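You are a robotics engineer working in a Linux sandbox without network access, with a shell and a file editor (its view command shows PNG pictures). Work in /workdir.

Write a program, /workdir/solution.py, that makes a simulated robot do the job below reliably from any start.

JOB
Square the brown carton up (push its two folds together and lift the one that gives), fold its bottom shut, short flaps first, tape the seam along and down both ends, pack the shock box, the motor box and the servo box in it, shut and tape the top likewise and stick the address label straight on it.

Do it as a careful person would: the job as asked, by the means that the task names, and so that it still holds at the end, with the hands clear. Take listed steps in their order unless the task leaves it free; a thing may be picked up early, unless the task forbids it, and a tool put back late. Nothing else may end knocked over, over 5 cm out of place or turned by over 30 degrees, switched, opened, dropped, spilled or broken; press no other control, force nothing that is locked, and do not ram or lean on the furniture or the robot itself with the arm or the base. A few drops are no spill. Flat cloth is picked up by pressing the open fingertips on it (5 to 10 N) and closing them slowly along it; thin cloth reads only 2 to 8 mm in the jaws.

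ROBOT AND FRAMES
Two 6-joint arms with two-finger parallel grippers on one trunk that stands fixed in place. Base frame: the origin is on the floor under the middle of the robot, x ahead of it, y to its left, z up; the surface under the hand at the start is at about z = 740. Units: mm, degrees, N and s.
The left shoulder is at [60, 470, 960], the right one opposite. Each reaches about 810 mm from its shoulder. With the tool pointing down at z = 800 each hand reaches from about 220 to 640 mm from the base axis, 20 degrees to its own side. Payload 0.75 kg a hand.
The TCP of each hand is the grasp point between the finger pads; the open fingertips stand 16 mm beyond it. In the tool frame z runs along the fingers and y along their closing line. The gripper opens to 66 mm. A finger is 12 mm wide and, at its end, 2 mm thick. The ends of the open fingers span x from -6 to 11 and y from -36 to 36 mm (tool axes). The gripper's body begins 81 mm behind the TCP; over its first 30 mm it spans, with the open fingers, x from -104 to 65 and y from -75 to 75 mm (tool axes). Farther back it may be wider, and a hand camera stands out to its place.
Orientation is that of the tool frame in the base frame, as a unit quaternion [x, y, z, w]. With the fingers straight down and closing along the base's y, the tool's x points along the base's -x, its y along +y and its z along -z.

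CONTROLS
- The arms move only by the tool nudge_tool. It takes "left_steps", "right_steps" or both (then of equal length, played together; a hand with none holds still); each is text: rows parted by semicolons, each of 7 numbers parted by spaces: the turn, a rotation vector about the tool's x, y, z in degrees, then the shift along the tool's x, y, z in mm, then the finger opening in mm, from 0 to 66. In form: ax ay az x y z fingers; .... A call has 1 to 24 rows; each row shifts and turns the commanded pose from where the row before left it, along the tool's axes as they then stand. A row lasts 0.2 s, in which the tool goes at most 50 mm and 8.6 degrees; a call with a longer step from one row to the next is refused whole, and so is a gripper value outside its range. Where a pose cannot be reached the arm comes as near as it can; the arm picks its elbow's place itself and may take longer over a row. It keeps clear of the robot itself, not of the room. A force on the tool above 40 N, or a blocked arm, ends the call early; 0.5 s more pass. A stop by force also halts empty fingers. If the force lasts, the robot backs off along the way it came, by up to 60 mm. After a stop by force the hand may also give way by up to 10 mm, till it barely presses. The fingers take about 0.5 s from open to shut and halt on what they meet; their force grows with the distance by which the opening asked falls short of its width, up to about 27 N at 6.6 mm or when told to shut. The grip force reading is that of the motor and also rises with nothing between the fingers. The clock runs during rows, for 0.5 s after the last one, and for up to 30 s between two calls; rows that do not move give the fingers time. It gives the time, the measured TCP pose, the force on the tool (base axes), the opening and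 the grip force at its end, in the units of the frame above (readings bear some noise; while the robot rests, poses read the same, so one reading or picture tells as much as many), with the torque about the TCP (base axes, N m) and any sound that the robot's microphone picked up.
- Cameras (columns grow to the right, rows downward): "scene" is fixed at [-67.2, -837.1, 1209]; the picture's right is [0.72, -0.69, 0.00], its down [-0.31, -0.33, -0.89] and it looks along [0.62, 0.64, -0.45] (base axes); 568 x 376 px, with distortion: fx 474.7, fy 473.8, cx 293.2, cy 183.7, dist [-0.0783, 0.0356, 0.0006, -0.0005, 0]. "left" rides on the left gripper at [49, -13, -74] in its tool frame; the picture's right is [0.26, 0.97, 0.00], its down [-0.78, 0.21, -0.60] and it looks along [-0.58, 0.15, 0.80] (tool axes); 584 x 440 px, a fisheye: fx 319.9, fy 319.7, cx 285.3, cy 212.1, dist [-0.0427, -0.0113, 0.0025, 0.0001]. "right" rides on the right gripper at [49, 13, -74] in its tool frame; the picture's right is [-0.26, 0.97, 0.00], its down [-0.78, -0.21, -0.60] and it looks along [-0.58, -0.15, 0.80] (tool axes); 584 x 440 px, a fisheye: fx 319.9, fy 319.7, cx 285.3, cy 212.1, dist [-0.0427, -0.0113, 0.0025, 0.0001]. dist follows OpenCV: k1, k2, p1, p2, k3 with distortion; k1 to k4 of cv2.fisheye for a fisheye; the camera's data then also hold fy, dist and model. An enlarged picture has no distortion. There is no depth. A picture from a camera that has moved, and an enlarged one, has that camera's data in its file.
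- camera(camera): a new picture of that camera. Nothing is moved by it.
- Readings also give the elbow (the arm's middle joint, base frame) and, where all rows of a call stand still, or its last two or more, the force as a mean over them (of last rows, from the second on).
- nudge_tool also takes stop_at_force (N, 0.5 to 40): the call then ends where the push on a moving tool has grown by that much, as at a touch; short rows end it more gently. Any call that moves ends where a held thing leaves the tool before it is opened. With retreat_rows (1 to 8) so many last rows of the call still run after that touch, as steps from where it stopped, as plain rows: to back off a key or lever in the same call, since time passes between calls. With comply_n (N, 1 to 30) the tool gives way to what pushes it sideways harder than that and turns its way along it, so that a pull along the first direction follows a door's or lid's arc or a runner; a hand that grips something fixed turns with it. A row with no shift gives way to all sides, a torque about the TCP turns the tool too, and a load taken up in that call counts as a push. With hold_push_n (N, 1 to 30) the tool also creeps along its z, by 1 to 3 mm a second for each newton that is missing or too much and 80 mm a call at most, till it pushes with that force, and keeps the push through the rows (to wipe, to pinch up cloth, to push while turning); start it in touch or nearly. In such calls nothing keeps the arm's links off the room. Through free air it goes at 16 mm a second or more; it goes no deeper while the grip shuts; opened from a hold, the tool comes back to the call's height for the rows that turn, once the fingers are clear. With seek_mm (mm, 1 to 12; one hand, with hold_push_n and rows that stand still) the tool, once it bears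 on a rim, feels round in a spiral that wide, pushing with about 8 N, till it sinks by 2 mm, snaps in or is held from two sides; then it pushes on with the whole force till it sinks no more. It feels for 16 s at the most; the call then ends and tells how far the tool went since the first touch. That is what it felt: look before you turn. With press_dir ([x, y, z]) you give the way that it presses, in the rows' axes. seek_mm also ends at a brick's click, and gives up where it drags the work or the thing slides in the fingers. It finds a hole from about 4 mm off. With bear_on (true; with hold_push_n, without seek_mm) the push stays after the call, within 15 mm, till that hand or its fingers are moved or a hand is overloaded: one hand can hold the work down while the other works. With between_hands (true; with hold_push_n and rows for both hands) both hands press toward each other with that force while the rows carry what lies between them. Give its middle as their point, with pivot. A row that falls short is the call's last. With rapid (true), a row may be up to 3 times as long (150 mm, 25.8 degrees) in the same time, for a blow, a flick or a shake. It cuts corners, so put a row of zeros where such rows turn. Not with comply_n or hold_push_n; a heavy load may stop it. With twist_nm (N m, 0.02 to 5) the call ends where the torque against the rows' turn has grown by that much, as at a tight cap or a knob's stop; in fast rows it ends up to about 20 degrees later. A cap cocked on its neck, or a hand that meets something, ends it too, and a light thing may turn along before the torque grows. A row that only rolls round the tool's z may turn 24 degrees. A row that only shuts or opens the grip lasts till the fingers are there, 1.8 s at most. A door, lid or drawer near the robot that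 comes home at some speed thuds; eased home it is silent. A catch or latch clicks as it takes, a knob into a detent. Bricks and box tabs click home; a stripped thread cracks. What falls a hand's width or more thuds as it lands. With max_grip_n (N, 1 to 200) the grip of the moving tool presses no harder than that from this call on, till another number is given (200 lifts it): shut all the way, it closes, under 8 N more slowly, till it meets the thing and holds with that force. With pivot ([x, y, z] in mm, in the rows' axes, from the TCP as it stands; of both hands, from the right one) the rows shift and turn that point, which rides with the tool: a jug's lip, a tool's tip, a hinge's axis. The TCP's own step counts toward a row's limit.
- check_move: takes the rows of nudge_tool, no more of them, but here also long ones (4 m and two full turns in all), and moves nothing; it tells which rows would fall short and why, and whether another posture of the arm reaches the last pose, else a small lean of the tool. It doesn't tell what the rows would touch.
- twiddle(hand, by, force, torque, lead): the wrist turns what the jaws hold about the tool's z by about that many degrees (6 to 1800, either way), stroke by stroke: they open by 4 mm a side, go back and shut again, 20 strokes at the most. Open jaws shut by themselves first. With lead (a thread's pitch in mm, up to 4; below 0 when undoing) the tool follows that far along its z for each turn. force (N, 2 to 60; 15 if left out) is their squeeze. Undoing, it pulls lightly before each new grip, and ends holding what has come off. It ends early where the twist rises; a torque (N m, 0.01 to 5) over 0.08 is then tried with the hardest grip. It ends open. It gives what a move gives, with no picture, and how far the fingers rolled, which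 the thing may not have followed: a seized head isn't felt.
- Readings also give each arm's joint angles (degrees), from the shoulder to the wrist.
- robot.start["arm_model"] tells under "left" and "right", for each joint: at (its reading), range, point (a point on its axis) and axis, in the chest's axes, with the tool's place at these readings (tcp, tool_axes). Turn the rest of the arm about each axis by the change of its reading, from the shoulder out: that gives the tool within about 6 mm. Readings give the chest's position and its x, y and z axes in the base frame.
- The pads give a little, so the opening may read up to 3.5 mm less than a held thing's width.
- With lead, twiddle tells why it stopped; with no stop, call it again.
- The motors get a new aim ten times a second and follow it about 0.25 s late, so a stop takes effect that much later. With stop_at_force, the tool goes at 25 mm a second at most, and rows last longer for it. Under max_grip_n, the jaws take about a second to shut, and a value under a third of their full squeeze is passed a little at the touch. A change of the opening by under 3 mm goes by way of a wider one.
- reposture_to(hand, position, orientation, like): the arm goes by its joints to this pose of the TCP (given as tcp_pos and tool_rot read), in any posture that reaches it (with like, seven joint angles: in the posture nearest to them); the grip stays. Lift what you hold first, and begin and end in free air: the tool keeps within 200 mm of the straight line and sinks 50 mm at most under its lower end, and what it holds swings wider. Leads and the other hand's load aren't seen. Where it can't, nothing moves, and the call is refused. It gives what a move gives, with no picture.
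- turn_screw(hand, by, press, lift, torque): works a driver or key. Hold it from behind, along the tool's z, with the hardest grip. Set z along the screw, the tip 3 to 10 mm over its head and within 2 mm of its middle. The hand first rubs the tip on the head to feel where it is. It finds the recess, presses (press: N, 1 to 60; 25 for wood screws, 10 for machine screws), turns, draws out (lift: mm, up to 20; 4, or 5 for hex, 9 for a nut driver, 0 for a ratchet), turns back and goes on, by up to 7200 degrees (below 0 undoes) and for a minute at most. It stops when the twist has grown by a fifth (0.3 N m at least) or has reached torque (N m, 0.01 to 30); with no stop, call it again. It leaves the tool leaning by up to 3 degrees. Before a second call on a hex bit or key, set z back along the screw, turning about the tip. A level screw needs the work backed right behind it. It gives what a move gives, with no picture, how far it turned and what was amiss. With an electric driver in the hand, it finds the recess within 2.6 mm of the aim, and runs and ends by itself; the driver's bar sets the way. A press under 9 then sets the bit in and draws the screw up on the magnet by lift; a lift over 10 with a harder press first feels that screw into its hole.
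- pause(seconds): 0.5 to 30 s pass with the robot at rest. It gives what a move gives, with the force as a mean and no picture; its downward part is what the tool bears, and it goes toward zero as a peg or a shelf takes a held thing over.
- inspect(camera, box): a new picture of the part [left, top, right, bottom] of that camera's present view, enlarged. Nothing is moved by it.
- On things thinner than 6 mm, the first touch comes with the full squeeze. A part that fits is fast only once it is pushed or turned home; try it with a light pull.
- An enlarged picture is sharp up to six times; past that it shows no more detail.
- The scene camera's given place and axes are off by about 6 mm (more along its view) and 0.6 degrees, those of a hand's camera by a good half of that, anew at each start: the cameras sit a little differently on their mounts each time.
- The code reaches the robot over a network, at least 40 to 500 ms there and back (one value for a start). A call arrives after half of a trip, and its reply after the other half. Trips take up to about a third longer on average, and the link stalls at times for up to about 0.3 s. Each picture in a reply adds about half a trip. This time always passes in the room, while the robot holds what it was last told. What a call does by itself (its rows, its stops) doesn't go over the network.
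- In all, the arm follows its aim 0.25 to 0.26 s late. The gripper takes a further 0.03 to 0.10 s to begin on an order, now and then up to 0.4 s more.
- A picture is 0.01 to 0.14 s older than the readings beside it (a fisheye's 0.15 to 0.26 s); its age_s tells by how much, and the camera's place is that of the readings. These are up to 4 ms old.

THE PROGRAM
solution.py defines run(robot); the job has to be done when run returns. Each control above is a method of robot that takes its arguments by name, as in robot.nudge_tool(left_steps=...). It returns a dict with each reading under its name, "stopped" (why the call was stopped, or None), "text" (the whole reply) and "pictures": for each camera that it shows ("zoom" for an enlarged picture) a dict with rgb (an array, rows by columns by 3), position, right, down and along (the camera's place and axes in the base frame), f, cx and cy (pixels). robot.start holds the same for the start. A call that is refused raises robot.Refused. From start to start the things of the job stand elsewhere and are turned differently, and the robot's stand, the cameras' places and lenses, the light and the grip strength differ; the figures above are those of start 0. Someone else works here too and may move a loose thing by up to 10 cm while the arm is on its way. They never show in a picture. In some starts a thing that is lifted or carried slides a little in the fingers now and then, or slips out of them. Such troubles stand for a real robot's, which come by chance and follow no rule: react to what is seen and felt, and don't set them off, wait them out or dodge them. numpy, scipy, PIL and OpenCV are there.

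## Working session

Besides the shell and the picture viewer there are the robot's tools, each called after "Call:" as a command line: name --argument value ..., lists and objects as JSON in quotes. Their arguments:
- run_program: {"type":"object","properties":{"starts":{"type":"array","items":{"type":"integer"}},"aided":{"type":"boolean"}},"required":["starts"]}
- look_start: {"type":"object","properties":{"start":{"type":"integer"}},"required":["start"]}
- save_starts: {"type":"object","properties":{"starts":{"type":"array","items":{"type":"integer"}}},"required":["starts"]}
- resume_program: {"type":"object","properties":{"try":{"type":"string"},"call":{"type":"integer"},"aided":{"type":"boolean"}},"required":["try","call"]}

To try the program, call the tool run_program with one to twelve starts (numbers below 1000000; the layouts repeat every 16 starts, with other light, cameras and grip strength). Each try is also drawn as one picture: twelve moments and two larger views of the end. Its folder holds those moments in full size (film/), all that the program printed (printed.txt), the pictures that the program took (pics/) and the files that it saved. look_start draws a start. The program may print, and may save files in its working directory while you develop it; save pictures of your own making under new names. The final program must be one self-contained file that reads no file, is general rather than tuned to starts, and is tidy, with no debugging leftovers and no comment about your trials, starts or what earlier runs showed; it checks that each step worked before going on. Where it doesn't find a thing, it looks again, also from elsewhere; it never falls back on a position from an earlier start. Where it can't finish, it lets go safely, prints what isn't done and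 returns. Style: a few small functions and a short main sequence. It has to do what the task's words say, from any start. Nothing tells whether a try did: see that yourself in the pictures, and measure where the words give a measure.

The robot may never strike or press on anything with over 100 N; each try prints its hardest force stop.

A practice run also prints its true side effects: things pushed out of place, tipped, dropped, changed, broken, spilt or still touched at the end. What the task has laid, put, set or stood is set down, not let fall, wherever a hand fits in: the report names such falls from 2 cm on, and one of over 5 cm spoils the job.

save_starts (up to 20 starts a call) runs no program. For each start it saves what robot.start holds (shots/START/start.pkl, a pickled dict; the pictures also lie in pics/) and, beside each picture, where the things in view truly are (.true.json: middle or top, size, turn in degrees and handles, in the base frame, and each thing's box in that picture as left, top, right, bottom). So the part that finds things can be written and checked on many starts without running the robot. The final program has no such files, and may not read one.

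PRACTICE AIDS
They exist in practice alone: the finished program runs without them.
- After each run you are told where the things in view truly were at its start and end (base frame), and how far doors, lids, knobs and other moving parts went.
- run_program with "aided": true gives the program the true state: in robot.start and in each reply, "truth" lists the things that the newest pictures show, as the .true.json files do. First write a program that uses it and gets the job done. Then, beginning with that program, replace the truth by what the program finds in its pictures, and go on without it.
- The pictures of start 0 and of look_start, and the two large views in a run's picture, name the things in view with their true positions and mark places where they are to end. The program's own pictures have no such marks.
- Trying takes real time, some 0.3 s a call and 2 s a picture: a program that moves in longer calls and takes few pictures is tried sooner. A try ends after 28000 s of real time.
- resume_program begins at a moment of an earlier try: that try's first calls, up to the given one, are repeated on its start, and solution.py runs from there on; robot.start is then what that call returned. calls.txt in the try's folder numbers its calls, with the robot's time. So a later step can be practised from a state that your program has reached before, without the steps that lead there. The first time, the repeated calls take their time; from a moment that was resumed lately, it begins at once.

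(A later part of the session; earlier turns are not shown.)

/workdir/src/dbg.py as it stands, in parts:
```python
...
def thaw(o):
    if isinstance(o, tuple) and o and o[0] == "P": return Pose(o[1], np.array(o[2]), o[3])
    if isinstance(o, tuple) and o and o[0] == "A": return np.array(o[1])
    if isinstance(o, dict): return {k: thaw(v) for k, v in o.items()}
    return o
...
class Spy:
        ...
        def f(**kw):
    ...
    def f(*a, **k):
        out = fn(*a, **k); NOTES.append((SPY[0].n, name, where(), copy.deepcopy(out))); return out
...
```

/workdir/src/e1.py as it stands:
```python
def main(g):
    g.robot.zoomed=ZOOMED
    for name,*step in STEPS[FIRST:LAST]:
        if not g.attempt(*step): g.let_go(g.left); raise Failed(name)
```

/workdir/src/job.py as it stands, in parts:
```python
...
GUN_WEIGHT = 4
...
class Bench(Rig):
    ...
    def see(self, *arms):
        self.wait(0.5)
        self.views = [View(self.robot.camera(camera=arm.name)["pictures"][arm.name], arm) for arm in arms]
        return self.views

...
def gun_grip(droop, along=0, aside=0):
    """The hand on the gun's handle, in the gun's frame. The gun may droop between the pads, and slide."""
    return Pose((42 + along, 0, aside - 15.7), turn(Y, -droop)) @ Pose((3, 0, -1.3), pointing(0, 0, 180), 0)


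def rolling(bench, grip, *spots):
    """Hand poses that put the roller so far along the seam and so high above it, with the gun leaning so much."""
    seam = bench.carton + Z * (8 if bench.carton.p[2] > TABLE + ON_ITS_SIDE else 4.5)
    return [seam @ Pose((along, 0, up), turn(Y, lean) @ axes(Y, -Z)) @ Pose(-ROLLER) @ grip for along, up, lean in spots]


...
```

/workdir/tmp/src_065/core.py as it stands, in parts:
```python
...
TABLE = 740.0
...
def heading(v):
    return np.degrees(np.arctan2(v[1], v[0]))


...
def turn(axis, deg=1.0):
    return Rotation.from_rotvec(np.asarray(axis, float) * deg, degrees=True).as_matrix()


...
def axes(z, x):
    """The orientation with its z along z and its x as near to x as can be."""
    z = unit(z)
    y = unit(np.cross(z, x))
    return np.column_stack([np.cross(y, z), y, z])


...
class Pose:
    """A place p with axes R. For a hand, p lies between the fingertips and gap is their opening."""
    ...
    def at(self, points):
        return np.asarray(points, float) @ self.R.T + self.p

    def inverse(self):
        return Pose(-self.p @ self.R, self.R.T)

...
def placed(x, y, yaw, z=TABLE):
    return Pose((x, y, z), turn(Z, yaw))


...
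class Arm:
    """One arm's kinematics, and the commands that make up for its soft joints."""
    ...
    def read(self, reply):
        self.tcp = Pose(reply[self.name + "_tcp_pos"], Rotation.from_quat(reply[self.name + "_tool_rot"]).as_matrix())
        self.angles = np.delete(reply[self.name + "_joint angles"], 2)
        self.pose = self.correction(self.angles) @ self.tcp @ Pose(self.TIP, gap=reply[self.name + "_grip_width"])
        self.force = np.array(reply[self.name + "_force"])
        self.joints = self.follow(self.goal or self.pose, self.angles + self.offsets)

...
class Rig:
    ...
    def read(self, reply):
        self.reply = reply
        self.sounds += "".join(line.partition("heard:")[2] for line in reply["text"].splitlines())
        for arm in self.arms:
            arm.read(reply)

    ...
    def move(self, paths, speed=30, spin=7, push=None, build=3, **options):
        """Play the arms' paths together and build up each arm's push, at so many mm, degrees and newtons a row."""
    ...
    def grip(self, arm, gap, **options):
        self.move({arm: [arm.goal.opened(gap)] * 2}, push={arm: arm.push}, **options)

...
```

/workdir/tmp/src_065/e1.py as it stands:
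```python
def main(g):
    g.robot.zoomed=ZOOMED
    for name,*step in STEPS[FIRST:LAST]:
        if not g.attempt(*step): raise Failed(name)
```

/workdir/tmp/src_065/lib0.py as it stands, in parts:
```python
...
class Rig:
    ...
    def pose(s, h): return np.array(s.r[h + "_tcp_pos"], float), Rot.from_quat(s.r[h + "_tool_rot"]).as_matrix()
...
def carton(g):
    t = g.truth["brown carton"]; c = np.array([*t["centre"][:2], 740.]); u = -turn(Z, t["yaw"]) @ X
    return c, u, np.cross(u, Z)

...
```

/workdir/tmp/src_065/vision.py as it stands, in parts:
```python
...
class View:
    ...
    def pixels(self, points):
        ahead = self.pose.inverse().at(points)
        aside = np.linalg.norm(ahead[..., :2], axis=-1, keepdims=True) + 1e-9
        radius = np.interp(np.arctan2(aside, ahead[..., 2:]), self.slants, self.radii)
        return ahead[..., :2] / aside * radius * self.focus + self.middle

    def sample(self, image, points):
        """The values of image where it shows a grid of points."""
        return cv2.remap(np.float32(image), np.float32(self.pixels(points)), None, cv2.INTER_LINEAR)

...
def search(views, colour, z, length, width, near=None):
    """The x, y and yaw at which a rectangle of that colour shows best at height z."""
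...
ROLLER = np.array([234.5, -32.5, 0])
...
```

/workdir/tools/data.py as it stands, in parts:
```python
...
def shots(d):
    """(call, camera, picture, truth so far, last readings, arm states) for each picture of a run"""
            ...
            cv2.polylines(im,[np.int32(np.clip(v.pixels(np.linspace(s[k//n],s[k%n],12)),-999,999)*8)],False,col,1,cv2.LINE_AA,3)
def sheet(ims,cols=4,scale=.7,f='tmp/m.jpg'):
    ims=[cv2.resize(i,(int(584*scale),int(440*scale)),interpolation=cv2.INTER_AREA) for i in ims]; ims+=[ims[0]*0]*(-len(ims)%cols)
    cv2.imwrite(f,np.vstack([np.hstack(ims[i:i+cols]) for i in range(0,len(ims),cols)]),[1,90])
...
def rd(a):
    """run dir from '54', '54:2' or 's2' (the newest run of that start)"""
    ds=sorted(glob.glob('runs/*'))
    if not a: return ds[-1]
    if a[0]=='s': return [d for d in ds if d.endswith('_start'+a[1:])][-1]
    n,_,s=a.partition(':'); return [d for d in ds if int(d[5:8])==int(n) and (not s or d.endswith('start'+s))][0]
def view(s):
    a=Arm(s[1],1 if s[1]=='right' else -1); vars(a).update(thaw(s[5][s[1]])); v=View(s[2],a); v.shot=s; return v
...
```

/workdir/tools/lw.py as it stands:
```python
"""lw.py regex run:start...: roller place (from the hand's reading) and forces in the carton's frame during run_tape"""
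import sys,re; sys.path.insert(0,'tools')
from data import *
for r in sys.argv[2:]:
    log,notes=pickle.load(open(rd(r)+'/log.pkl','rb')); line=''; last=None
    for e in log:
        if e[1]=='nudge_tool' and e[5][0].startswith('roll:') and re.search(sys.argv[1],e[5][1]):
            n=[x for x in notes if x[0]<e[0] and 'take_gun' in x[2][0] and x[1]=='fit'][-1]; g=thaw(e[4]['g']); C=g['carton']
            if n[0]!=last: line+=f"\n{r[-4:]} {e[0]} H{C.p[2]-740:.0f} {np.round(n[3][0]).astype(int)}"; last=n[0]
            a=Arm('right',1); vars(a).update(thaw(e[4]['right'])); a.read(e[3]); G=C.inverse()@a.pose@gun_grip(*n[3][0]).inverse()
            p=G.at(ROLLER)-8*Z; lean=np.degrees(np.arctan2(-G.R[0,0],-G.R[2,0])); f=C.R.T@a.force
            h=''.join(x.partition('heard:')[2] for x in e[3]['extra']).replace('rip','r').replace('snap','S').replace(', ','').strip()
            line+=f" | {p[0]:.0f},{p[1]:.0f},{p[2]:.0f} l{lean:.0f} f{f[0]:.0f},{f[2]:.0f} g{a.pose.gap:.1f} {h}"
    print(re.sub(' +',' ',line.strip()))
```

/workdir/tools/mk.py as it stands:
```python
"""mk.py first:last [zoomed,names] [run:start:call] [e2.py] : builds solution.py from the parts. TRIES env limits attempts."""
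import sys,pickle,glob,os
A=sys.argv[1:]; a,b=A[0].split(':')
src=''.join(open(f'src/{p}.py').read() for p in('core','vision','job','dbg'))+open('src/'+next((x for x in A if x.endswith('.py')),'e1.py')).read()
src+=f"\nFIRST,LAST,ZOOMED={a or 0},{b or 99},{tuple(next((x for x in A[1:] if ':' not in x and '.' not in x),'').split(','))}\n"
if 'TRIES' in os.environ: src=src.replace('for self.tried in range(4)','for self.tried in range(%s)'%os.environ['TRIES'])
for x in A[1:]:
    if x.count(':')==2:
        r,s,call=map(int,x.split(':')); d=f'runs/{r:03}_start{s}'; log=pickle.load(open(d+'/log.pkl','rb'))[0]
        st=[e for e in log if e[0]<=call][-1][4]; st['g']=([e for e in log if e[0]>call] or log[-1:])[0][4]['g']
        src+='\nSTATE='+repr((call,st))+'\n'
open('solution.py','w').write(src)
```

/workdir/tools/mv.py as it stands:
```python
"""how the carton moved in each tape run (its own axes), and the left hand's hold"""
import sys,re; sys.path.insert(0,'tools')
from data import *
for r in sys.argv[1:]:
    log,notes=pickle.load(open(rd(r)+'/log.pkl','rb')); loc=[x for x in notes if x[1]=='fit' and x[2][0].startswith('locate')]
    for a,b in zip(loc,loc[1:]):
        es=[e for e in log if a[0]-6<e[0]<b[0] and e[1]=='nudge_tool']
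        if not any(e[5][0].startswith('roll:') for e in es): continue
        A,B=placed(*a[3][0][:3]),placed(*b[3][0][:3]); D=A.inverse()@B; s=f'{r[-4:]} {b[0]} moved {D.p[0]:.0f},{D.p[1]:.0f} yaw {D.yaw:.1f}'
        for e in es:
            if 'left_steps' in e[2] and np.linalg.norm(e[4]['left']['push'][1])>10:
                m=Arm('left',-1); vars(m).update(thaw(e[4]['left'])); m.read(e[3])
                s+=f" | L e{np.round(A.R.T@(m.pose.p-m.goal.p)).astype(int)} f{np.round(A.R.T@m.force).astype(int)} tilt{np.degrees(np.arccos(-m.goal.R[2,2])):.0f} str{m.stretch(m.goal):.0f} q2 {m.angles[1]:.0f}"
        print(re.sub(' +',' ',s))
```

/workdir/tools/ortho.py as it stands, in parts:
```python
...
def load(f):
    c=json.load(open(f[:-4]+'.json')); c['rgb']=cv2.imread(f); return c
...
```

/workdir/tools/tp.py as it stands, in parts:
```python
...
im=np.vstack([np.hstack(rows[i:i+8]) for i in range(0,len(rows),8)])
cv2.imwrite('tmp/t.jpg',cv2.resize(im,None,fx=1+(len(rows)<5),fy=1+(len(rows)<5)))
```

```bash
cd /workdir; python3 tools/mv.py 66:1603 66:1610 66:1615 66:1602 66:1606 66:1611 66:1613 | cut -c1-42 | paste - - - ; python3 - <<'E'
import sys,re; sys.path.insert(0,'tools')
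from data import *
for d in sorted(glob.glob('runs/06[56]_*')):
    if not os.path.exists(d+'/log.pkl'): continue
    log,notes=pickle.load(open(d+'/log.pkl','rb')); s=d[5:]; last=None
    for p,e in zip(log,log[1:]):
        if e[1]=='nudge_tool' and e[5][0].startswith('roll:') and re.search(':1011|:1038',e[5][1]):
            n=[x for x in notes if x[0]<e[0] and 'take_gun' in x[2][0] and x[1]=='fit'][-1]
            if n[0]==last: continue
            last=n[0]; C=thaw(e[4]['g'])['carton']; a=Arm('right',1); vars(a).update(thaw(e[4]['right'])); a.read(e[3]); G=C.inverse()@a.pose@gun_grip(*n[3][0]).inverse()
            s+=f" | F{e[3]['right_grasp_force']:.0f} g{p[3]['right_grip_width']:.1f}>{a.pose.gap:.1f} x{G.at(ROLLER)[0]:.0f}"
    if last: print(s[:150], np.round(a.angles).astype(int))
E
grep -n "first wall\|rip\|pry" notes* NOTES* 2>/dev/null | head
```

```text
1603 175 moved 5,-1 yaw 0.2 | L e[3 0 2] f	1603 217 moved -0,1 yaw -0.8	1603 267 moved -10,-1 yaw -0.1 | L e[ 2 -1
1610 166 moved 2,0 yaw -0.1 | L e[ 1 -10 3	1610 216 moved -5,3 yaw -0.6 | L e[1 1 3] 	1610 480 moved -1,2 yaw 0.1 | L e[ 2 -8 -1
1615 169 moved 12,9 yaw -5.0 | L e[ 0 -1 1	1615 223 moved -66,-1 yaw 2.7 | L e[ 1 -2 	1602 174 moved -5,2 yaw -0.1 | L e[ 1 -8 3
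1602 435 moved -2,1 yaw -0.1 | L e[ 2 -6 -	1606 173 moved -6,7 yaw -1.5 | L e[ 2 -7 2	1606 430 moved -3,2 yaw -0.1 | L e[ 3 -7 -
1611 176 moved -5,1 yaw -0.5 | L e[ 1 -7 1	1611 244 moved -5,1 yaw -0.4 | L e[ 2 -2 2	1611 472 moved -4,1 yaw 0.1 | L e[ 3 -7 -3
1613 175 moved -2,2 yaw -0.4 | L e[ 2 -6 3	1613 242 moved -2,2 yaw -0.6 | L e[ 2 -1 3	1613 497 moved -2,1 yaw -0.2 | L e[3 1 0] 
065_start1600 | F21 g21.8>23.9 x-99 | F21 g22.1>24.1 x-95 | F21 g21.8>24.0 x-99 [ -8 -10 120  40  48 -48]
065_start1601 | F29 g21.5>23.8 x-102 | F29 g21.5>23.7 x-96 | F29 g21.6>23.4 x-98 | F29 g21.8>23.4 x-99 [ -3  -8 122  51  40 -64]
065_start1605 | F24 g21.8>23.0 x-99 | F23 g21.9>23.5 x-97 [ -4  -7 116  36  50 -48]
065_start1608 | F20 g22.0>25.0 x-96 | F20 g21.9>23.7 x-92 | F20 g21.9>24.0 x-96 [  0  -7 118  42  42 -44]
065_start1612 | F29 g21.8>23.6 x-99 | F29 g22.0>24.0 x-100 | F29 g21.7>23.7 x-104 | F29 g22.0>23.4 x-99 | F29 g21.6>23.7 x-97 | F29 g21.9>23.3 x-99 [ -9 -10 121  38  49 -49]
065_start1614 | F22 g22.0>23.7 x-101 | F23 g22.0>23.5 x-103 | F24 g21.9>23.4 x-97 | F23 g21.7>23.7 x-97 [ -1  -2 111  39  50 -45]
065_start1615 | F23 g22.0>23.7 x-88 | F24 g22.0>23.2 x-98 | F24 g21.8>23.5 x-90 | F24 g21.6>21.6 x-74 [-23 -30 125  26  44 -19]
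066_start1602 | F33 g21.7>23.0 x-105 | F33 g21.4>23.0 x-103 [  1  -6 116  34  49 -44]
066_start1603 | F20 g22.0>24.0 x-91 | F20 g21.8>24.2 x-92 | F20 g21.9>24.0 x-97 | F20 g22.1>24.1 x-92 [ -9  -8 106  36  59 -50]
066_start1606 | F33 g22.0>23.3 x-107 | F33 g21.8>23.6 x-100 [  2  -7 124  58  34 -65]
066_start1609 | F32 g21.8>23.4 x-102 | F32 g21.7>23.1 x-105 | F32 g21.9>23.4 x-99 [  1  -8 125  65  36 -71]
066_start1610 | F22 g21.7>24.6 x-94 | F22 g21.9>24.1 x-99 | F22 g22.0>23.3 x-99 [  2  -5 116  38  43 -47]
066_start1611 | F21 g21.7>23.7 x-98 | F21 g21.9>23.7 x-100 | F20 g21.9>24.3 x-97 [ -7  -7 117  37  51 -47]
066_start1613 | F22 g22.3>24.2 x-100 | F22 g21.5>24.1 x-98 | F22 g22.0>23.8 x-99 [ -4  -9 120  42  45 -48]
066_start1615 | F24 g21.8>23.4 x-91 | F24 g21.9>23.3 x-95 [-10 -15 114  34  55 -43]
```

```bash
cd /workdir; cat > tools/wall.py <<'E'
"""wall.py run:start:call:cam ... : rectified end wall from the locate picture nearest to that call"""
import sys; sys.path.insert(0,'tools')
from data import *
ims=[]
for a in sys.argv[1:]:
    r,s_,c,cam=a.split(':'); d=rd(r+':'+s_); log,notes=pickle.load(open(d+'/log.pkl','rb'))
    n=min((n for n in notes if n[1]=='fit' and n[2][0].startswith('locate')),key=lambda n:(abs(n[0]-int(c)),-n[3][1]))
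    s=[s for s in shots(d) if 0<=n[0]-s[0]<2 and s[1][0]==cam][0]; v=view(s); H=thaw(s[5]['g'])['carton'].p[2]
    E=placed(*n[3][0][:3],H)@Pose(R=turn(Z,180*(cam=='l')))@Pose(-104*X)
    y,z=np.meshgrid(np.arange(-80,80,.7),np.arange(20,-100,-.7)); im=np.uint8(v.sample(v.rgb,E.at(np.stack([y*0-4,y,z],-1))))[...,::-1].copy()
    cv2.putText(im,f'{r}:{s_}:{n[0]}{cam}',(2,165),0,.5,(0,255,255),1); ims.append(im)
ims+=[ims[0]*0]*(-len(ims)%4); cv2.imwrite('tmp/t.jpg',np.vstack([np.hstack(ims[i:i+4]) for i in range(0,len(ims),4)]))
E
python3 tools/wall.py 66:1603:175:r 66:1603:217:r 66:1603:267:r 66:1610:166:r 66:1615:169:r 65:1612:178:r 66:1611:176:l 66:1613:175:l; python3 tools/lw.py ':101[01]' 65:1612 | head -2 | cut -c1-400
```

```text
1612 156 H171 [47 9 -7] | -126,0,-54 l-10 f-4,-4 g21.8 | -99,5,-24 l-13 f-7,-9 g23.6 r | -98,5,2 l-13 f-6,-8 g23.6 | -120,1,-54 l-11 f-4,-4 g22.1 | -92,6,-23 l-13 f-7,-8 g24.3 | -90,6,2 l-14 f-7,-7 g24.3 | -119,-1,-53 l-11 f-6,-3 g22.1 S | -83,6,-24 l-14 f-8,-8 g25.6 | -79,5,3 l-15 f-6,-8 g25.8 
1612 202 H171 [48 8 -5] | -128,1,-54 l-10 f-5,-3 g22.0 | -100,4,-25 l-12 f-6,-8 g24.0 r | -99,3,2 l-13 f-6,-7 g24.0 r
```

View /workdir/tmp/t.jpg

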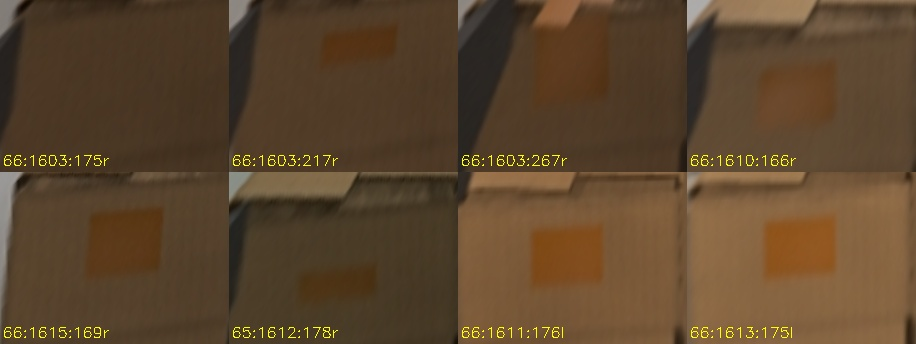

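```bash
cd /workdir; python3 tools/v.py 66:1603 m 144 153 | cut -c1-120; cat > src/e2.py <<'E'
def main(g):
    g.robot.zoomed=()
    right=g.right; grip=gun_grip(48,13,-4); right.point = grip.inverse().at(ROLLER)
    def roll(speed, ahead, down, *spots, build=0.5):
        g.sounds = ""
        g.move({right: rolling(g, grip, *spots)}, speed, 4, {right: g.carton.R @ (ahead, 0, GUN_WEIGHT - down)}, build=build)
        G=g.carton.inverse()@right.pose@grip.inverse(); p=G.at(ROLLER)-8*Z
        return f"{p[0]:.0f},{p[2]:.0f} g{right.pose.gap:.1f} "+"".join("S" if "snap" in w else "r" for w in g.sounds.replace(",", " ").split() if "snap" in w or "rip" in w)
    for lean,force in ((-10,8),(-10,5),(-20,8),(-20,5),(-30,8),(-30,5),(-42,8),(-42,5),(-30,11),(-20,11),(-10,8)):
        try:
            roll(15,0,0,(-150,-20,lean),(-145,-54,lean),(-124,-54,lean),build=3)
            o=[roll(4,force,-1,*[(-120,-54,lean)]*int(2*force))]+[roll(4,force,-1,(-120,z,lean)) for z in (-36,-18,2)]
            o.append(roll(15,0,0,(-150,2,lean),(-215,20,lean),build=3))
            print(lean,force," | ".join(o))
        except Failed as e: print(lean,force,e)
E
python3 tools/mk.py : 66:1603:151 e2.py
```

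```text
144 386s travel:291 take_gun:1015 R[ 488 -505 1120] e[ 2. -0.5 -2.9] a1 g22.0 f[ 6 -1 -1]
145 390s travel:291 take_gun:1015 R[ 489 -481 1150] e[ 1.8 -0.9 -3.3] a0 g22.0 f[ 6 -2 -2]
148 393s travel:291 take_gun:1015 R[ 492 -479 1145] e[ 0.5 0.5 -4. ] a0 g22.0 f[-5 2 -9]
151 396s roll:1032 run_tape:1035 R[ 489 -473 1132] e[ 1.8 -0.5 -4.8] a1 g22.0 f[ 6 -2 -1]
152 399s roll:1032 run_tape:1037 R[ 477 -450 1033] e[ 1.5 0.7 -3.1] a1 g22.0 f[ 7 -2 -2]
153 405s roll:1032 run_tape:1038 R[ 475 -446 1063] e[-5.7 16.4 -7.1] a4 g24.0 f[ 2 -4 -8]
```

Call:
resume_program --try "066_start1603" --call 151

```text
start 1603: the program ran to its end; ended at 570 s after 69 calls; force stops 0; side effects: parcel back bottom is still touched; parcel front bottom is still touched; tape gun is still touched; picture: runs/067_start1603/film.png
truly, at the start (base frame, mm): brown carton middle [430.0, -216.0, 742.0], turned -72.0 degrees; shock box middle [395.0, 44.0, 758.0], turned 92.0 degrees; brown carton inside top [388.0, -230.0, 818.0], turned -72.0 degrees; motor box middle [473.0, 106.0, 767.0], turned 92.0 degrees; servo box middle [477.0, -9.0, 762.0], turned 92.0 degrees; address label middle [608.0, -36.0, 815.0], turned -120.0 degrees; spares board middle [436.0, 55.0, 743.0], turned 92.0 degrees; brown carton back bottom flap middle [392.0, -386.0, 751.0], turned to 0.0 degrees (shut 90.0, open 0.0); brown carton front bottom flap middle [346.0, -243.0, 742.0], turned to 0.0 degrees (shut 90.0, open 0.0); brown carton left bottom flap middle [340.0, -213.0, 748.0], turned to 0.0 degrees (shut 90.0, open 0.0); brown carton back wall middle [477.0, -358.0, 751.0], turned to 178.0 degrees (shut 90.0, open 0.0); brown carton left wall middle [421.0, -187.0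, 748.0], turned to 2.0 degrees (shut 90.0, open 0.0); brown carton left top flap middle [501.0, -161.0, 748.0], turned to 0.0 degrees (shut 90.0, open 0.0); brown carton back top flap middle [561.0, -331.0, 751.0], turned to 0.0 degrees (shut 90.0, open 0.0); label feeder middle [631.0, -49.0, 777.0], turned -120.0 degrees; brown carton front top flap middle [515.0, -188.0, 742.0], turned to 0.0 degrees (shut 90.0, open 0.0)
truly, at the end (base frame, mm): brown carton middle [302.0, -314.0, 867.0], turned -65.0 degrees; shock box middle [395.0, 44.0, 758.0], turned 92.0 degrees; brown carton inside top [369.0, -280.0, 913.0], turned -65.0 degrees; motor box middle [473.0, 106.0, 767.0], turned 92.0 degrees; servo box middle [477.0, -9.0, 762.0], turned 92.0 degrees; address label middle [608.0, -36.0, 815.0], turned -120.0 degrees; brown carton left bottom flap middle [340.0, -221.0, 912.0], turned to 90.1 degrees (shut 90.0, open 0.0); brown carton front bottom flap middle [334.0, -296.0, 918.0], turned to 90.3 degrees (shut 90.0, open 0.0); brown carton left wall middle [328.0, -187.0, 863.0], turned to 87.4 degrees (shut 90.0, open 0.0); brown carton back bottom flap middle [407.0, -269.0, 921.0], turned to 90.3 degrees (shut 90.0, open 0.0); red tape gun middle [504.0, -550.0, 1039.0], turned 128.0 degrees; brown carton back wall middle [444.0, -255.0, 872.0], turned to 92.6 degrees (shut 90.0, open 0.0); brown carton right bottom flap middle [401.0, -344.0, 919.0], turned to 90.2 degrees (shut 90.0, open 0.0); brown carton left top flap middle [333.0, -191.0, 779.0], turned to 1.2 degrees (shut 90.0, open 0.0); brown carton front top flap middle [307.0, -317.0, 778.0], turned to 0.4 degrees (shut 90.0, open 0.0); brown carton right wall middle [418.0, -381.0,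 875.0], turned to 87.4 degrees (shut 90.0, open 0.0)
truly, parts that move: brown carton back bottom flap turns from 90 (shut) to 0 (open) degrees: 0 at the start, -51 to 90.3 on the way, 90.3 at the end; brown carton front bottom flap turns from 90 (shut) to 0 (open) degrees: 0 at the start, -1.5 to 90.3 on the way, 90.3 at the end; brown carton left bottom flap turns from 90 (shut) to 0 (open) degrees: 0 at the start, 0 to 143.1 on the way, 90.1 at the end; brown carton back wall turns from 90 (shut) to 0 (open) degrees: 178 at the start, 45 to 178 on the way, 92.6 at the end; brown carton left wall turns from 90 (shut) to 0 (open) degrees: 2 at the start, 2 to 135 on the way, 87.4 at the end; brown carton left top flap turns from 90 (shut) to 0 (open) degrees: 0 at the start, -0.1 to 1.3 on the way, 1.2 at the end; brown carton back top flap turns from 90 (shut) to 0 (open) degrees: 0 at the start, -0.3 to 7.2 on the way, 1.3 at the end; brown carton front top flap turns from 90 (shut) to 0 (open) degrees: 0 at the start, -5.4 to 2.5 on the way, 0.4 at the end
```

```bash
cd /workdir; cat $(ls -d runs/* | tail -1)/printed.txt | cut -c1-200 | grep -v '^ *$'
```

```text
-10 8 -97,-53 g23.3  | -92,-38 g23.9  | -91,-19 g23.9  | -90,2 g23.9  | -212,18 g22.3 
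-10 5 -109,-55 g22.7  | -102,-38 g23.2  | -101,-19 g23.2  | -100,1 g23.2  | -211,18 g22.2 
-20 8 -99,-50 g23.6  | -95,-34 g24.3  | -93,-16 g24.3  | -92,5 g24.3  | -211,18 g22.5 
-20 5 -106,-52 g22.9  | -104,-37 g23.0  | -103,-18 g23.0  | -102,3 g23.1  | -211,18 g22.5 
-30 8 -103,-50 g24.0  | -95,-32 g25.1  | -94,-13 g25.1  | -93,7 g25.1  | -212,19 g22.8 
-30 5 -108,-51 g22.7  | -105,-35 g23.2  | -104,-16 g23.2  | -103,4 g23.2  | -212,19 g22.6 
-42 8 -103,-47 g24.3  | -97,-30 g25.1  | -96,-11 g25.1  | -95,10 g25.1  | -213,20 g22.4 
-42 5 -112,-50 g22.8  | -107,-33 g23.0  | -106,-14 g23.0  | -106,7 g23.0  | -213,21 g22.7 
-30 11 -86,-44 g25.4  | -80,-26 g25.8  | -79,-8 g25.8  | -79,12 g25.8  | -213,19 g22.3 
-20 11 -87,-47 g25.4  | -82,-31 g26.4  | -81,-14 g26.4  | -80,7 g26.4  | -215,18 g20.9 
-10 8 -100,-53 g21.7  | -97,-38 g22.2  | -96,-18 g22.2  | -95,2 g22.2  | -213,18 g20.6 
```

```bash
cd /workdir; ls runs/067_start1603/pics | head; grep -c . runs/067_start1603/calls.txt; python3 - <<'E'
import sys,re; sys.path.insert(0,'tools')
from data import *
log,notes=pickle.load(open('runs/067_start1603/log.pkl','rb'))
print([(e[0],e[3]['extra']) for e in log if e[3]['extra']][:12])
for d in sorted(glob.glob('runs/06[56]_*')):
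    if not os.path.exists(d+'/log.pkl'): continue
    log,notes=pickle.load(open(d+'/log.pkl','rb')); s=d[5:]
    for e in log:
        if e[1]=='camera' and e[2]['camera']=='right' and any(x.startswith('locate') for x in e[5]) and e[4] and np.linalg.norm(e[4]['left']['push'][1])>10:
            T={t['name'].replace('brown carton','').strip():t for t in e[3].get('truth',[])}
            s+=f" |{e[0]} "+' '.join(f"{k[:1] or 'f'}{T[k]['centre'][2]:.0f}" for k in ('','right wall','back wall') if k in T)
    print(s[:170])
fs=sorted(glob.glob('runs/067_start1603/film/*'))
ims=[cv2.imread(f) for f in fs]; print(len(fs),ims[0].shape)
z=cv2.imread(sorted(glob.glob('runs/067_start1603/pics/*zoom*.png'))[-1]); cv2.imwrite('tmp/m.jpg',z)
E
```

```text
262_scene.json
262_scene.png
263_zoom.json
263_zoom.png
220
[]
065_start1600 |132 f866 r866 b866 |423 f792 b792 |475 f792 b792
065_start1601 |131 f866 r866 b866 |450 f792 b792 |502 f792 b792 |555 f792 b792
065_start1604
065_start1605 |160 f866 r872 b870 |436 f792 b792
065_start1608 |131 f866 r866 b866 |185 f866 r867 b866 |478 f792 b792
065_start1612 |132 f866 r866 b866 |178 f866 r866 b866 |475 f792 r792 b792 |525 f792 b792 |576 f792 b792 |626 f792 b793
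065_start1614 |133 f865 r873 b871 |423 f792 b792 |473 f792 b793 |523 f792 b793
065_start1615 |134 f867 r870 b869 |180 f867 r872 b870 |232 f866 r864 b862 |286 f866 b866
066_start1602 |125 f866 r866 b866 |386 f792 r792 b792
066_start1603 |133 f867 r874 b871 |175 f867 r874 b871 |217 f867 r874 b871 |285 f866 r867 b866
066_start1604 |124 f866 r866 b866
066_start1606 |124 f866 r866 b866 |381 f792 b792
066_start1609 |124 f866 r866 b866 |186 f866 r866 b866 |473 f792 b792
066_start1610 |125 f866 r866 b866 |166 f866 r866 b866 |430 f792 b792
066_start1611 |127 f866 r866 b866 |194 f866 r866 b866 |423 f792 r792 b792
066_start1613 |126 f866 r866 b866 |193 f866 r866 b866 |432 f792 b792 |448 f792 b792
066_start1615 |127 f866 r872 b870 |169 f865 r872 b871 |231 f868 r874 b871 |251 f868 r875 b871
12 (400, 640, 3)
```

View /workdir/tmp/m.jpg

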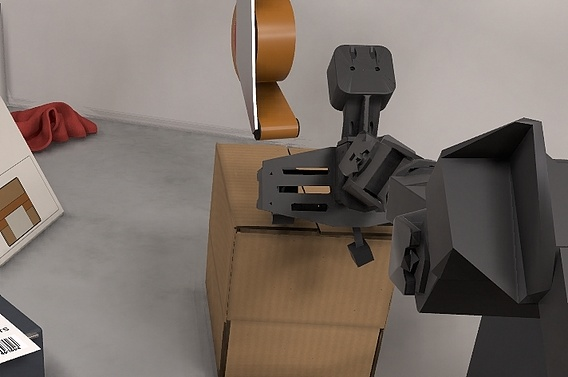

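```bash
cd /workdir; cat > src/e2.py <<'E'
def main(g):
    g.robot.zoomed=()
    right=g.right; grip=gun_grip(48,13,-4); right.point = grip.inverse().at(ROLLER)
    def roll(speed, ahead, down, *spots, build=0.5):
        g.sounds = ""
        P=[g.carton @ Pose((a, side, u+8), turn(Z,twist)@turn(X,bank)@turn(Y, l) @ axes(Y, -Z)) @ Pose(-ROLLER) @ grip for a,u,l in spots]
        g.move({right: P}, speed, 4, {right: g.carton.R @ (ahead, 0, GUN_WEIGHT - down)}, build=build)
        G=g.carton.inverse()@right.pose@grip.inverse(); p=G.at(ROLLER)-8*Z
        return f"{p[0]:.0f},{p[1]:.0f},{p[2]:.0f} tw{heading(G.R[:,2])-90:.0f} g{right.pose.gap:.1f} "+"".join("S" if "snap" in w else "r" for w in g.sounds.replace(",", " ").split() if "snap" in w or "rip" in w)
    lean,force=-10,8
    for side,twist,bank in ((0,7,0),(0,-7,0),(9,0,0),(-9,0,0),(0,0,7),(0,0,-7),(0,14,0),(0,-14,0)):
        try:
            roll(15,0,0,(-150,-20,lean),(-145,-54,lean),(-126,-54,lean),build=3)
            o=[roll(4,force,-1,*[(-120,-54,lean)]*15,(-120,-28,lean)),roll(4,force,-1,(-120,2,lean))]
            o.append(roll(15,0,0,(-150,2,lean),(-215,20,lean),build=3)[-3:])
            print(side,twist,bank," | ".join(o))
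        except Failed as e: print(side,twist,bank,e)
E
python3 tools/mk.py : 66:1603:151 e2.py
```

```text
(no output)
```

Call:
resume_program --try "066_start1603" --call 151

```text
start 1603: the program ran to its end; ended at 508 s after 35 calls; force stops 0; side effects: parcel back bottom is still touched; parcel front bottom is still touched; tape gun is still touched; picture: runs/068_start1603/film.png
truly, at the start (base frame, mm): brown carton middle [430.0, -216.0, 742.0], turned -72.0 degrees; shock box middle [395.0, 44.0, 758.0], turned 92.0 degrees; brown carton inside top [388.0, -230.0, 818.0], turned -72.0 degrees; motor box middle [473.0, 106.0, 767.0], turned 92.0 degrees; servo box middle [477.0, -9.0, 762.0], turned 92.0 degrees; address label middle [608.0, -36.0, 815.0], turned -120.0 degrees; spares board middle [436.0, 55.0, 743.0], turned 92.0 degrees; brown carton back bottom flap middle [392.0, -386.0, 751.0], turned to 0.0 degrees (shut 90.0, open 0.0); brown carton front bottom flap middle [346.0, -243.0, 742.0], turned to 0.0 degrees (shut 90.0, open 0.0); brown carton left bottom flap middle [340.0, -213.0, 748.0], turned to 0.0 degrees (shut 90.0, open 0.0); brown carton back wall middle [477.0, -358.0, 751.0], turned to 178.0 degrees (shut 90.0, open 0.0); brown carton left wall middle [421.0, -187.0, 748.0], turned to 2.0 degrees (shut 90.0, open 0.0); brown carton left top flap middle [501.0, -161.0, 748.0], turned to 0.0 degrees (shut 90.0, open 0.0); brown carton back top flap middle [561.0, -331.0, 751.0], turned to 0.0 degrees (shut 90.0, open 0.0); label feeder middle [631.0, -49.0, 777.0], turned -120.0 degrees; brown carton front top flap middle [515.0, -188.0, 742.0], turned to 0.0 degrees (shut 90.0, open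 0.0)
truly, at the end (base frame, mm): brown carton middle [303.0, -315.0, 867.0], turned -65.0 degrees; shock box middle [395.0, 44.0, 758.0], turned 92.0 degrees; brown carton inside top [370.0, -280.0, 914.0], turned -65.0 degrees; motor box middle [473.0, 106.0, 767.0], turned 92.0 degrees; servo box middle [477.0, -9.0, 762.0], turned 92.0 degrees; address label middle [608.0, -36.0, 815.0], turned -120.0 degrees; brown carton left bottom flap middle [341.0, -222.0, 912.0], turned to 90.1 degrees (shut 90.0, open 0.0); brown carton front bottom flap middle [335.0, -297.0, 918.0], turned to 90.3 degrees (shut 90.0, open 0.0); brown carton left wall middle [328.0, -188.0, 863.0], turned to 87.4 degrees (shut 90.0, open 0.0); brown carton back bottom flap middle [408.0, -269.0, 921.0], turned to 90.3 degrees (shut 90.0, open 0.0); red tape gun middle [484.0, -556.0, 1051.0], turned 133.0 degrees; brown carton back wall middle [445.0, -255.0, 872.0], turned to 92.6 degrees (shut 90.0, open 0.0); brown carton right bottom flap middle [402.0, -344.0, 919.0], turned to 90.2 degrees (shut 90.0, open 0.0); brown carton left top flap middle [333.0, -192.0, 779.0], turned to 1.0 degrees (shut 90.0, open 0.0); brown carton front top flap middle [308.0, -318.0, 778.0], turned to 0.3 degrees (shut 90.0, open 0.0); brown carton right wall middle [419.0, -381.0, 875.0], turned to 87.4 degrees (shut 90.0, open 0.0)
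truly, parts that move: brown carton back bottom flap turns from 90 (shut) to 0 (open) degrees: 0 at the start, 0 to 90.3 on the way, 90.3 at the end; brown carton front bottom flap turns from 90 (shut) to 0 (open) degrees: 0 at the start, 0 to 90.3 on the way, 90.3 at the end; brown carton left bottom flap turns from 90 (shut) to 0 (open) degrees: 0 at the start, 0 to 90.1 on the way, 90.1 at the end; brown carton back wall turns from 90 (shut) to 0 (open) degrees: 178 at the start, 92.6 to 178 on the way, 92.6 at the end; brown carton left wall turns from 90 (shut) to 0 (open) degrees: 2 at the start, 2 to 87.4 on the way, 87.4 at the end; brown carton left top flap turns from 90 (shut) to 0 (open) degrees: 0 at the start, 0 to 1 on the way, 1 at the end; brown carton back top flap turns from 90 (shut) to 0 (open) degrees: 0 at the start, 0 to 0 on the way, 0 at the end; brown carton front top flap turns from 90 (shut) to 0 (open) degrees: 0 at the start, 0 to 0.3 on the way, 0.3 at the end
```

```bash
cd /workdir; cat $(ls -d runs/* | tail -1)/printed.txt | cut -c1-200 | grep -v '^ *$'
```

```text
0 7 0 -88,4,-29 tw7 g23.8  | -86,4,3 tw7 g23.8  | .2 
0 -7 0 -95,3,-30 tw-7 g23.5  | -93,3,1 tw-7 g23.5 r | 3 S
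9 0 0 -91,13,-29 tw0 g23.8  | -89,14,3 tw0 g23.8  | .7 
-9 0 0 -92,-2,-28 tw1 g23.4  | -91,-4,2 tw0 g23.4  | .2 
0 0 7 -95,7,-29 tw1 g23.1  | -93,6,2 tw1 g23.1  | .2 
0 0 -7 -91,4,-28 tw0 g24.0  | -89,5,3 tw0 g24.0  | .3 
0 14 0 -89,6,-27 tw15 g23.2  | -88,7,4 tw15 g23.3  | .9 
0 -14 0 -95,6,-30 tw-13 g23.4  | -94,4,1 tw-13 g23.4  | .9 
```

```bash
cd /workdir; cat > src/e2.py <<'E'
def main(g):
    g.robot.zoomed=()
    right=g.right; grip=gun_grip(48,13,-4); right.point = grip.inverse().at(ROLLER); print(g.carton.p,g.carton.yaw)
    def roll(speed, ahead, down, *spots, build=0.5):
        g.sounds = ""
        P=[g.carton @ Pose((a, 0, u+8), turn(Z,tw)@turn(Y, lean) @ axes(Y, -Z)) @ Pose(-ROLLER) @ grip for a,u,tw in spots]
        g.move({right: P}, speed, 4, {right: g.carton.R @ (ahead, 0, GUN_WEIGHT - down)}, build=build)
        G=g.carton.inverse()@right.pose@grip.inverse(); p=G.at(ROLLER)-8*Z
        return f"{p[0]:.0f} g{right.pose.gap:.1f} "+"".join("S" if "snap" in w else "r" for w in g.sounds.replace(",", " ").split() if "snap" in w or "rip" in w)
    for lean,force,twist,amp in ((-10,8,-5,7),(-10,5,-4,7),(-25,7,-5,7),(-10,8,-4,0),(-10,8,-10,0),(-10,5,-4,0),(-10,11,-8,7)):
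        try:
            roll(15,0,0,(-150,-20,twist),(-145,-54,twist),(-126,-54,twist),build=3)
            W=[(-120,z,twist+amp*(-1)**k) for k,z in enumerate(np.linspace(-54,2,10))]
            o=[roll(4,force,-1,*[(-120,-54,twist)]*int(2*force),*W[:5])]
            if not amp and force==8: g.see(right)
            o.append(roll(4,force,-1,*W[5:]))
            o.append(roll(15,0,0,(-150,2,twist),(-215,20,twist),build=3)[-3:])
            print(lean,force,twist,amp," | ".join(o))
        except Failed as e: print(e)
    g.see(right)
E
python3 tools/mk.py : 66:1603:151 e2.py
```

```text
(no output)
```

Call:
resume_program --try "066_start1603" --call 151

```text
start 1603: the program ran to its end; ended at 541 s after 47 calls; force stops 0; side effects: parcel back bottom is still touched; parcel front bottom is still touched; tape gun is still touched; picture: runs/069_start1603/film.png
truly, at the start (base frame, mm): brown carton middle [430.0, -216.0, 742.0], turned -72.0 degrees; shock box middle [395.0, 44.0, 758.0], turned 92.0 degrees; brown carton inside top [388.0, -230.0, 818.0], turned -72.0 degrees; motor box middle [473.0, 106.0, 767.0], turned 92.0 degrees; servo box middle [477.0, -9.0, 762.0], turned 92.0 degrees; address label middle [608.0, -36.0, 815.0], turned -120.0 degrees; spares board middle [436.0, 55.0, 743.0], turned 92.0 degrees; brown carton back bottom flap middle [392.0, -386.0, 751.0], turned to 0.0 degrees (shut 90.0, open 0.0); brown carton front bottom flap middle [346.0, -243.0, 742.0], turned to 0.0 degrees (shut 90.0, open 0.0); brown carton left bottom flap middle [340.0, -213.0, 748.0], turned to 0.0 degrees (shut 90.0, open 0.0); brown carton back wall middle [477.0, -358.0, 751.0], turned to 178.0 degrees (shut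 90.0, open 0.0); brown carton left wall middle [421.0, -187.0, 748.0], turned to 2.0 degrees (shut 90.0, open 0.0); brown carton left top flap middle [501.0, -161.0, 748.0], turned to 0.0 degrees (shut 90.0, open 0.0); brown carton back top flap middle [561.0, -331.0, 751.0], turned to 0.0 degrees (shut 90.0, open 0.0); label feeder middle [631.0, -49.0, 777.0], turned -120.0 degrees; brown carton front top flap middle [515.0, -188.0, 742.0], turned to 0.0 degrees (shut 90.0, open 0.0)
truly, at the end (base frame, mm): brown carton middle [301.0, -313.0, 867.0], turned -65.0 degrees; shock box middle [395.0, 44.0, 758.0], turned 92.0 degrees; brown carton inside top [369.0, -279.0, 913.0], turned -65.0 degrees; motor box middle [473.0, 106.0, 767.0], turned 92.0 degrees; servo box middle [477.0, -9.0, 762.0], turned 92.0 degrees; address label middle [608.0, -36.0, 815.0], turned -120.0 degrees; brown carton left bottom flap middle [340.0, -221.0, 912.0], turned to 90.1 degrees (shut 90.0, open 0.0); brown carton front bottom flap middle [334.0, -295.0, 918.0], turned to 90.3 degrees (shut 90.0, open 0.0); brown carton left wall middle [328.0, -187.0, 863.0], turned to 87.4 degrees (shut 90.0, open 0.0); brown carton back bottom flap middle [406.0, -269.0, 921.0], turned to 90.3 degrees (shut 90.0, open 0.0); red tape gun middle [498.0, -550.0, 1049.0], turned 135.0 degrees; brown carton back wall middle [443.0, -255.0, 872.0], turned to 92.6 degrees (shut 90.0, open 0.0); brown carton right bottom flap middle [400.0, -344.0, 919.0], turned to 90.2 degrees (shut 90.0, open 0.0); brown carton left top flap middle [333.0, -191.0, 779.0], turned to 1.5 degrees (shut 90.0, open 0.0); brown carton front top flap middle [306.0, -316.0, 778.0], turned to 0.7 degrees (shut 90.0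, open 0.0); brown carton right wall middle [417.0, -381.0, 875.0], turned to 87.4 degrees (shut 90.0, open 0.0)
truly, parts that move: brown carton back bottom flap turns from 90 (shut) to 0 (open) degrees: 0 at the start, 0 to 90.3 on the way, 90.3 at the end; brown carton front bottom flap turns from 90 (shut) to 0 (open) degrees: 0 at the start, 0 to 90.3 on the way, 90.3 at the end; brown carton left bottom flap turns from 90 (shut) to 0 (open) degrees: 0 at the start, 0 to 90.1 on the way, 90.1 at the end; brown carton back wall turns from 90 (shut) to 0 (open) degrees: 178 at the start, 92.6 to 178 on the way, 92.6 at the end; brown carton left wall turns from 90 (shut) to 0 (open) degrees: 2 at the start, 2 to 87.4 on the way, 87.4 at the end; brown carton left top flap turns from 90 (shut) to 0 (open) degrees: 0 at the start, 0 to 2 on the way, 1.5 at the end; brown carton back top flap turns from 90 (shut) to 0 (open) degrees: 0 at the start, 0 to 0 on the way, 0 at the end; brown carton front top flap turns from 90 (shut) to 0 (open) degrees: 0 at the start, 0 to 0.7 on the way, 0.7 at the end
```

```bash
cd /workdir; cat $(ls -d runs/* | tail -1)/printed.txt | cut -c1-200 | grep -v '^ *$'
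```

```text
[ 379.3 -290.1  911. ] 115.93653840277095
-10 8 -5 7 -91 g24.1  | -90 g24.1 rr | 2 S
-10 5 -4 7 -101 g23.2  | -100 g23.2  | .0 
-25 7 -5 7 -95 g24.0  | -95 g24.0  | .9 
-10 8 -4 0 -95 g23.2  | -93 g23.4 r | 6 S
-10 8 -10 0 -96 g23.0  | -94 g23.0 r | 5 S
-10 5 -4 0 -101 g22.2  | -99 g22.6  | .4 
-10 11 -8 7 -76 g26.1  | -78 g26.2  | .2 
```

```bash
cd /workdir; cat > src/e2.py <<'E'
def main(g):
    g.robot.zoomed=()
    right=g.right; grip=gun_grip(48,13,-4); right.point = grip.inverse().at(ROLLER)
    def roll(speed, ahead, down, *spots, build=0.5):
        g.sounds = ""
        P=[g.carton @ Pose((a, 0, u+8), turn(Z,twist)@turn(Y, lean) @ axes(Y, -Z)) @ Pose(-ROLLER) @ grip for a,u in spots]
        g.move({right: P}, speed, 6, {right: g.carton.R @ (ahead, 0, GUN_WEIGHT - down)}, build=build)
        G=g.carton.inverse()@right.pose@grip.inverse(); p=G.at(ROLLER)-8*Z; f=g.carton.R.T@right.force
        return f"{p[0]:.0f},{p[2]:.0f} f{f[0]:.0f},{f[2]:.0f} g{right.pose.gap:.1f} "+"".join("S" if "snap" in w else "r" for w in g.sounds.replace(",", " ").split() if "snap" in w or "rip" in w)
    for lean,force,twist,a,b in ((-10,10,-10,-60,-10),(-10,12,-12,-60,-10),(-10,9,-8,-10,-60),(-40,9,0,-10,-60),(-62,10,0,-60,-10),(-78,10,0,-60,-10),(-78,14,0,-60,-10),(-4,10,-10,-60,-10)):
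        try:
            roll(25,0,0,(-160,-10,),(-140,a),(-116,a),build=3)
            o=[roll(4,force,-1,*[(-120,a)]*int(force+2),(-120,(a+b)/2),build=1),roll(4,force,-1,(-120,b))]
            o.append(roll(25,0,0,(-150,b),(-215,20),build=4)[-6:])
            print(lean,force,twist,a,b," | ".join(o))
        except Failed as e: print(e)
E
python3 tools/mk.py : 66:1603:151 e2.py
```

```text
(no output)
```

Call:
resume_program --try "066_start1603" --call 151

```text
start 1603: the program ran to its end; ended at 483 s after 34 calls; force stops 1, the hardest at 40 N; side effects: parcel back bottom is still touched; parcel front bottom is still touched; tape gun is still touched; picture: runs/070_start1603/film.png
truly, at the start (base frame, mm): brown carton middle [430.0, -216.0, 742.0], turned -72.0 degrees; shock box middle [395.0, 44.0, 758.0], turned 92.0 degrees; brown carton inside top [388.0, -230.0, 818.0], turned -72.0 degrees; motor box middle [473.0, 106.0, 767.0], turned 92.0 degrees; servo box middle [477.0, -9.0, 762.0], turned 92.0 degrees; address label middle [608.0, -36.0, 815.0], turned -120.0 degrees; spares board middle [436.0, 55.0, 743.0], turned 92.0 degrees; brown carton back bottom flap middle [392.0, -386.0, 751.0], turned to 0.0 degrees (shut 90.0, open 0.0); brown carton front bottom flap middle [346.0, -243.0, 742.0], turned to 0.0 degrees (shut 90.0, open 0.0); brown carton left bottom flap middle [340.0, -213.0, 748.0], turned to 0.0 degrees (shut 90.0, open 0.0); brown carton back wall middle [477.0, -358.0, 751.0], turned to 178.0 degrees (shut 90.0, open 0.0); brown carton left wall middle [421.0, -187.0, 748.0], turned to 2.0 degrees (shut 90.0, open 0.0); brown carton left top flap middle [501.0, -161.0, 748.0], turned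 to 0.0 degrees (shut 90.0, open 0.0); brown carton back top flap middle [561.0, -331.0, 751.0], turned to 0.0 degrees (shut 90.0, open 0.0); label feeder middle [631.0, -49.0, 777.0], turned -120.0 degrees; brown carton front top flap middle [515.0, -188.0, 742.0], turned to 0.0 degrees (shut 90.0, open 0.0)
truly, at the end (base frame, mm): brown carton middle [294.0, -309.0, 866.0], turned -68.0 degrees; shock box middle [395.0, 44.0, 758.0], turned 92.0 degrees; motor box middle [473.0, 106.0, 767.0], turned 92.0 degrees; servo box middle [477.0, -9.0, 762.0], turned 92.0 degrees; address label middle [608.0, -36.0, 815.0], turned -120.0 degrees; brown carton left bottom flap middle [338.0, -219.0, 912.0], turned to 90.1 degrees (shut 90.0, open 0.0); brown carton front bottom flap middle [327.0, -294.0, 918.0], turned to 89.8 degrees (shut 90.0, open 0.0); brown carton left wall middle [328.0, -184.0, 864.0], turned to 87.4 degrees (shut 90.0, open 0.0); brown carton back bottom flap middle [402.0, -271.0, 920.0], turned to 90.3 degrees (shut 90.0, open 0.0); red tape gun middle [512.0, -610.0, 860.0], turned 140.0 degrees; brown carton back wall middle [439.0, -259.0, 871.0], turned to 92.6 degrees (shut 90.0, open 0.0); brown carton right bottom flap middle [391.0, -346.0, 918.0], turned to 90.3 degrees (shut 90.0, open 0.0); brown carton left top flap middle [332.0, -188.0, 779.0], turned to 1.5 degrees (shut 90.0, open 0.0); brown carton front top flap middle [300.0, -311.0, 777.0], turned to 2.5 degrees (shut 90.0, open 0.0); brown carton right wall middle [406.0, -383.0, 873.0], turned to 87.4 degrees (shut 90.0, open 0.0); brown carton back top flap middle [442.0, -261.0, 782.0], turned to 1.2 degrees (shut 90.0, open 0.0)
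truly, parts that move: brown carton back bottom flap turns from 90 (shut) to 0 (open) degrees: 0 at the start, 0 to 90.3 on the way, 90.3 at the end; brown carton front bottom flap turns from 90 (shut) to 0 (open) degrees: 0 at the start, 0 to 90.3 on the way, 89.8 at the end; brown carton left bottom flap turns from 90 (shut) to 0 (open) degrees: 0 at the start, 0 to 90.1 on the way, 90.1 at the end; brown carton back wall turns from 90 (shut) to 0 (open) degrees: 178 at the start, 92.6 to 178 on the way, 92.6 at the end; brown carton left wall turns from 90 (shut) to 0 (open) degrees: 2 at the start, 2 to 87.4 on the way, 87.4 at the end; brown carton left top flap turns from 90 (shut) to 0 (open) degrees: 0 at the start, 0 to 3.4 on the way, 1.5 at the end; brown carton back top flap turns from 90 (shut) to 0 (open) degrees: 0 at the start, 0 to 1.2 on the way, 1.2 at the end; brown carton front top flap turns from 90 (shut) to 0 (open) degrees: 0 at the start, 0 to 2.5 on the way, 2.5 at the end
```

```bash
cd /workdir; cat $(ls -d runs/* | tail -1)/printed.txt | cut -c1-200 | grep -v '^ *$'
```

```text
-10 10 -10 -60 -10 -91,-38 f-6,-8 g24.0  | -89,-12 f-5,-8 g24.0 r | 22.5 S
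-10 12 -12 -60 -10 -83,-38 f-6,-8 g25.6  | -81,-12 f-7,-8 g25.6 r | 22.9 S
-10 9 -8 -10 -60 -94,-32 f-5,-0 g23.6 rr | -94,-57 f-6,-1 g23.8  | 22.6 S
-40 9 0 -10 -60 -94,-23 f-5,-1 g24.3 r | -95,-48 f-5,-1 g24.6  | 22.3 S
-62 10 0 -60 -10 -97,-28 f-4,-8 g23.2  | -96,-3 f-4,-8 g23.2  | g22.3 
-78 10 0 -60 -10 -99,-31 f-8,-9 g21.4  | -97,-5 f-8,-9 g21.4  | g21.4 
-78 14 0 -60 -10 -90,-32 f-7,-10 g21.5  | -89,-6 f-10,-9 g21.5  | g21.5 
stopped in row 3 (right hand): the force on the tool passed its limit at 40 N (the readings are from after the stop); the commanded pose is now the measured one
```

```bash
cd /workdir; python3 - <<'E'
import sys,re; sys.path.insert(0,'tools')
from data import *
print([(n,round(json.load(open(f'shots/{n}/pics/000_scene.json'))['position'][1])) for n in range(16)])
d=rd('66:1606'); S=[s for s in shots(d) if s[1]=='right' and any('take_gun' in x for x in s[6]) and s[6][0].startswith('find')]
log,notes=pickle.load(open(d+'/log.pkl','rb')); ims=[]
for s in S[:2]:
    n=max((n for n in notes if n[1]=='fit' and 0<=n[0]-s[0]<2),key=lambda n:n[3][1]); v=view(s); G=placed(*n[3][0],TABLE+29)
    x,y=np.meshgrid(np.arange(40,280,.4),np.arange(90,-70,-.4))
    for z in (-27,25):
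        im=np.uint8(cv2.remap(v.rgb,np.float32(v.pixels(G.at(np.stack([x,y,x*0+z],-1)))),None,cv2.INTER_CUBIC))[...,::-1].copy()
        im=np.uint8(255*(im/255.)**.6); cv2.circle(im,(int((234.5-40)/.4),int((90+32.5)/.4)),30,(0,255,0),1); ims.append(im)
cv2.imwrite('tmp/m.jpg',np.hstack(ims[:2]))
E
```

```text
[(0, -837), (1, 487), (2, 646), (3, 79), (4, 1037), (5, 712), (6, 491), (7, -165), (8, -211), (9, 103), (10, -89), (11, 432), (12, -466), (13, -38), (14, 75), (15, -282)]
```

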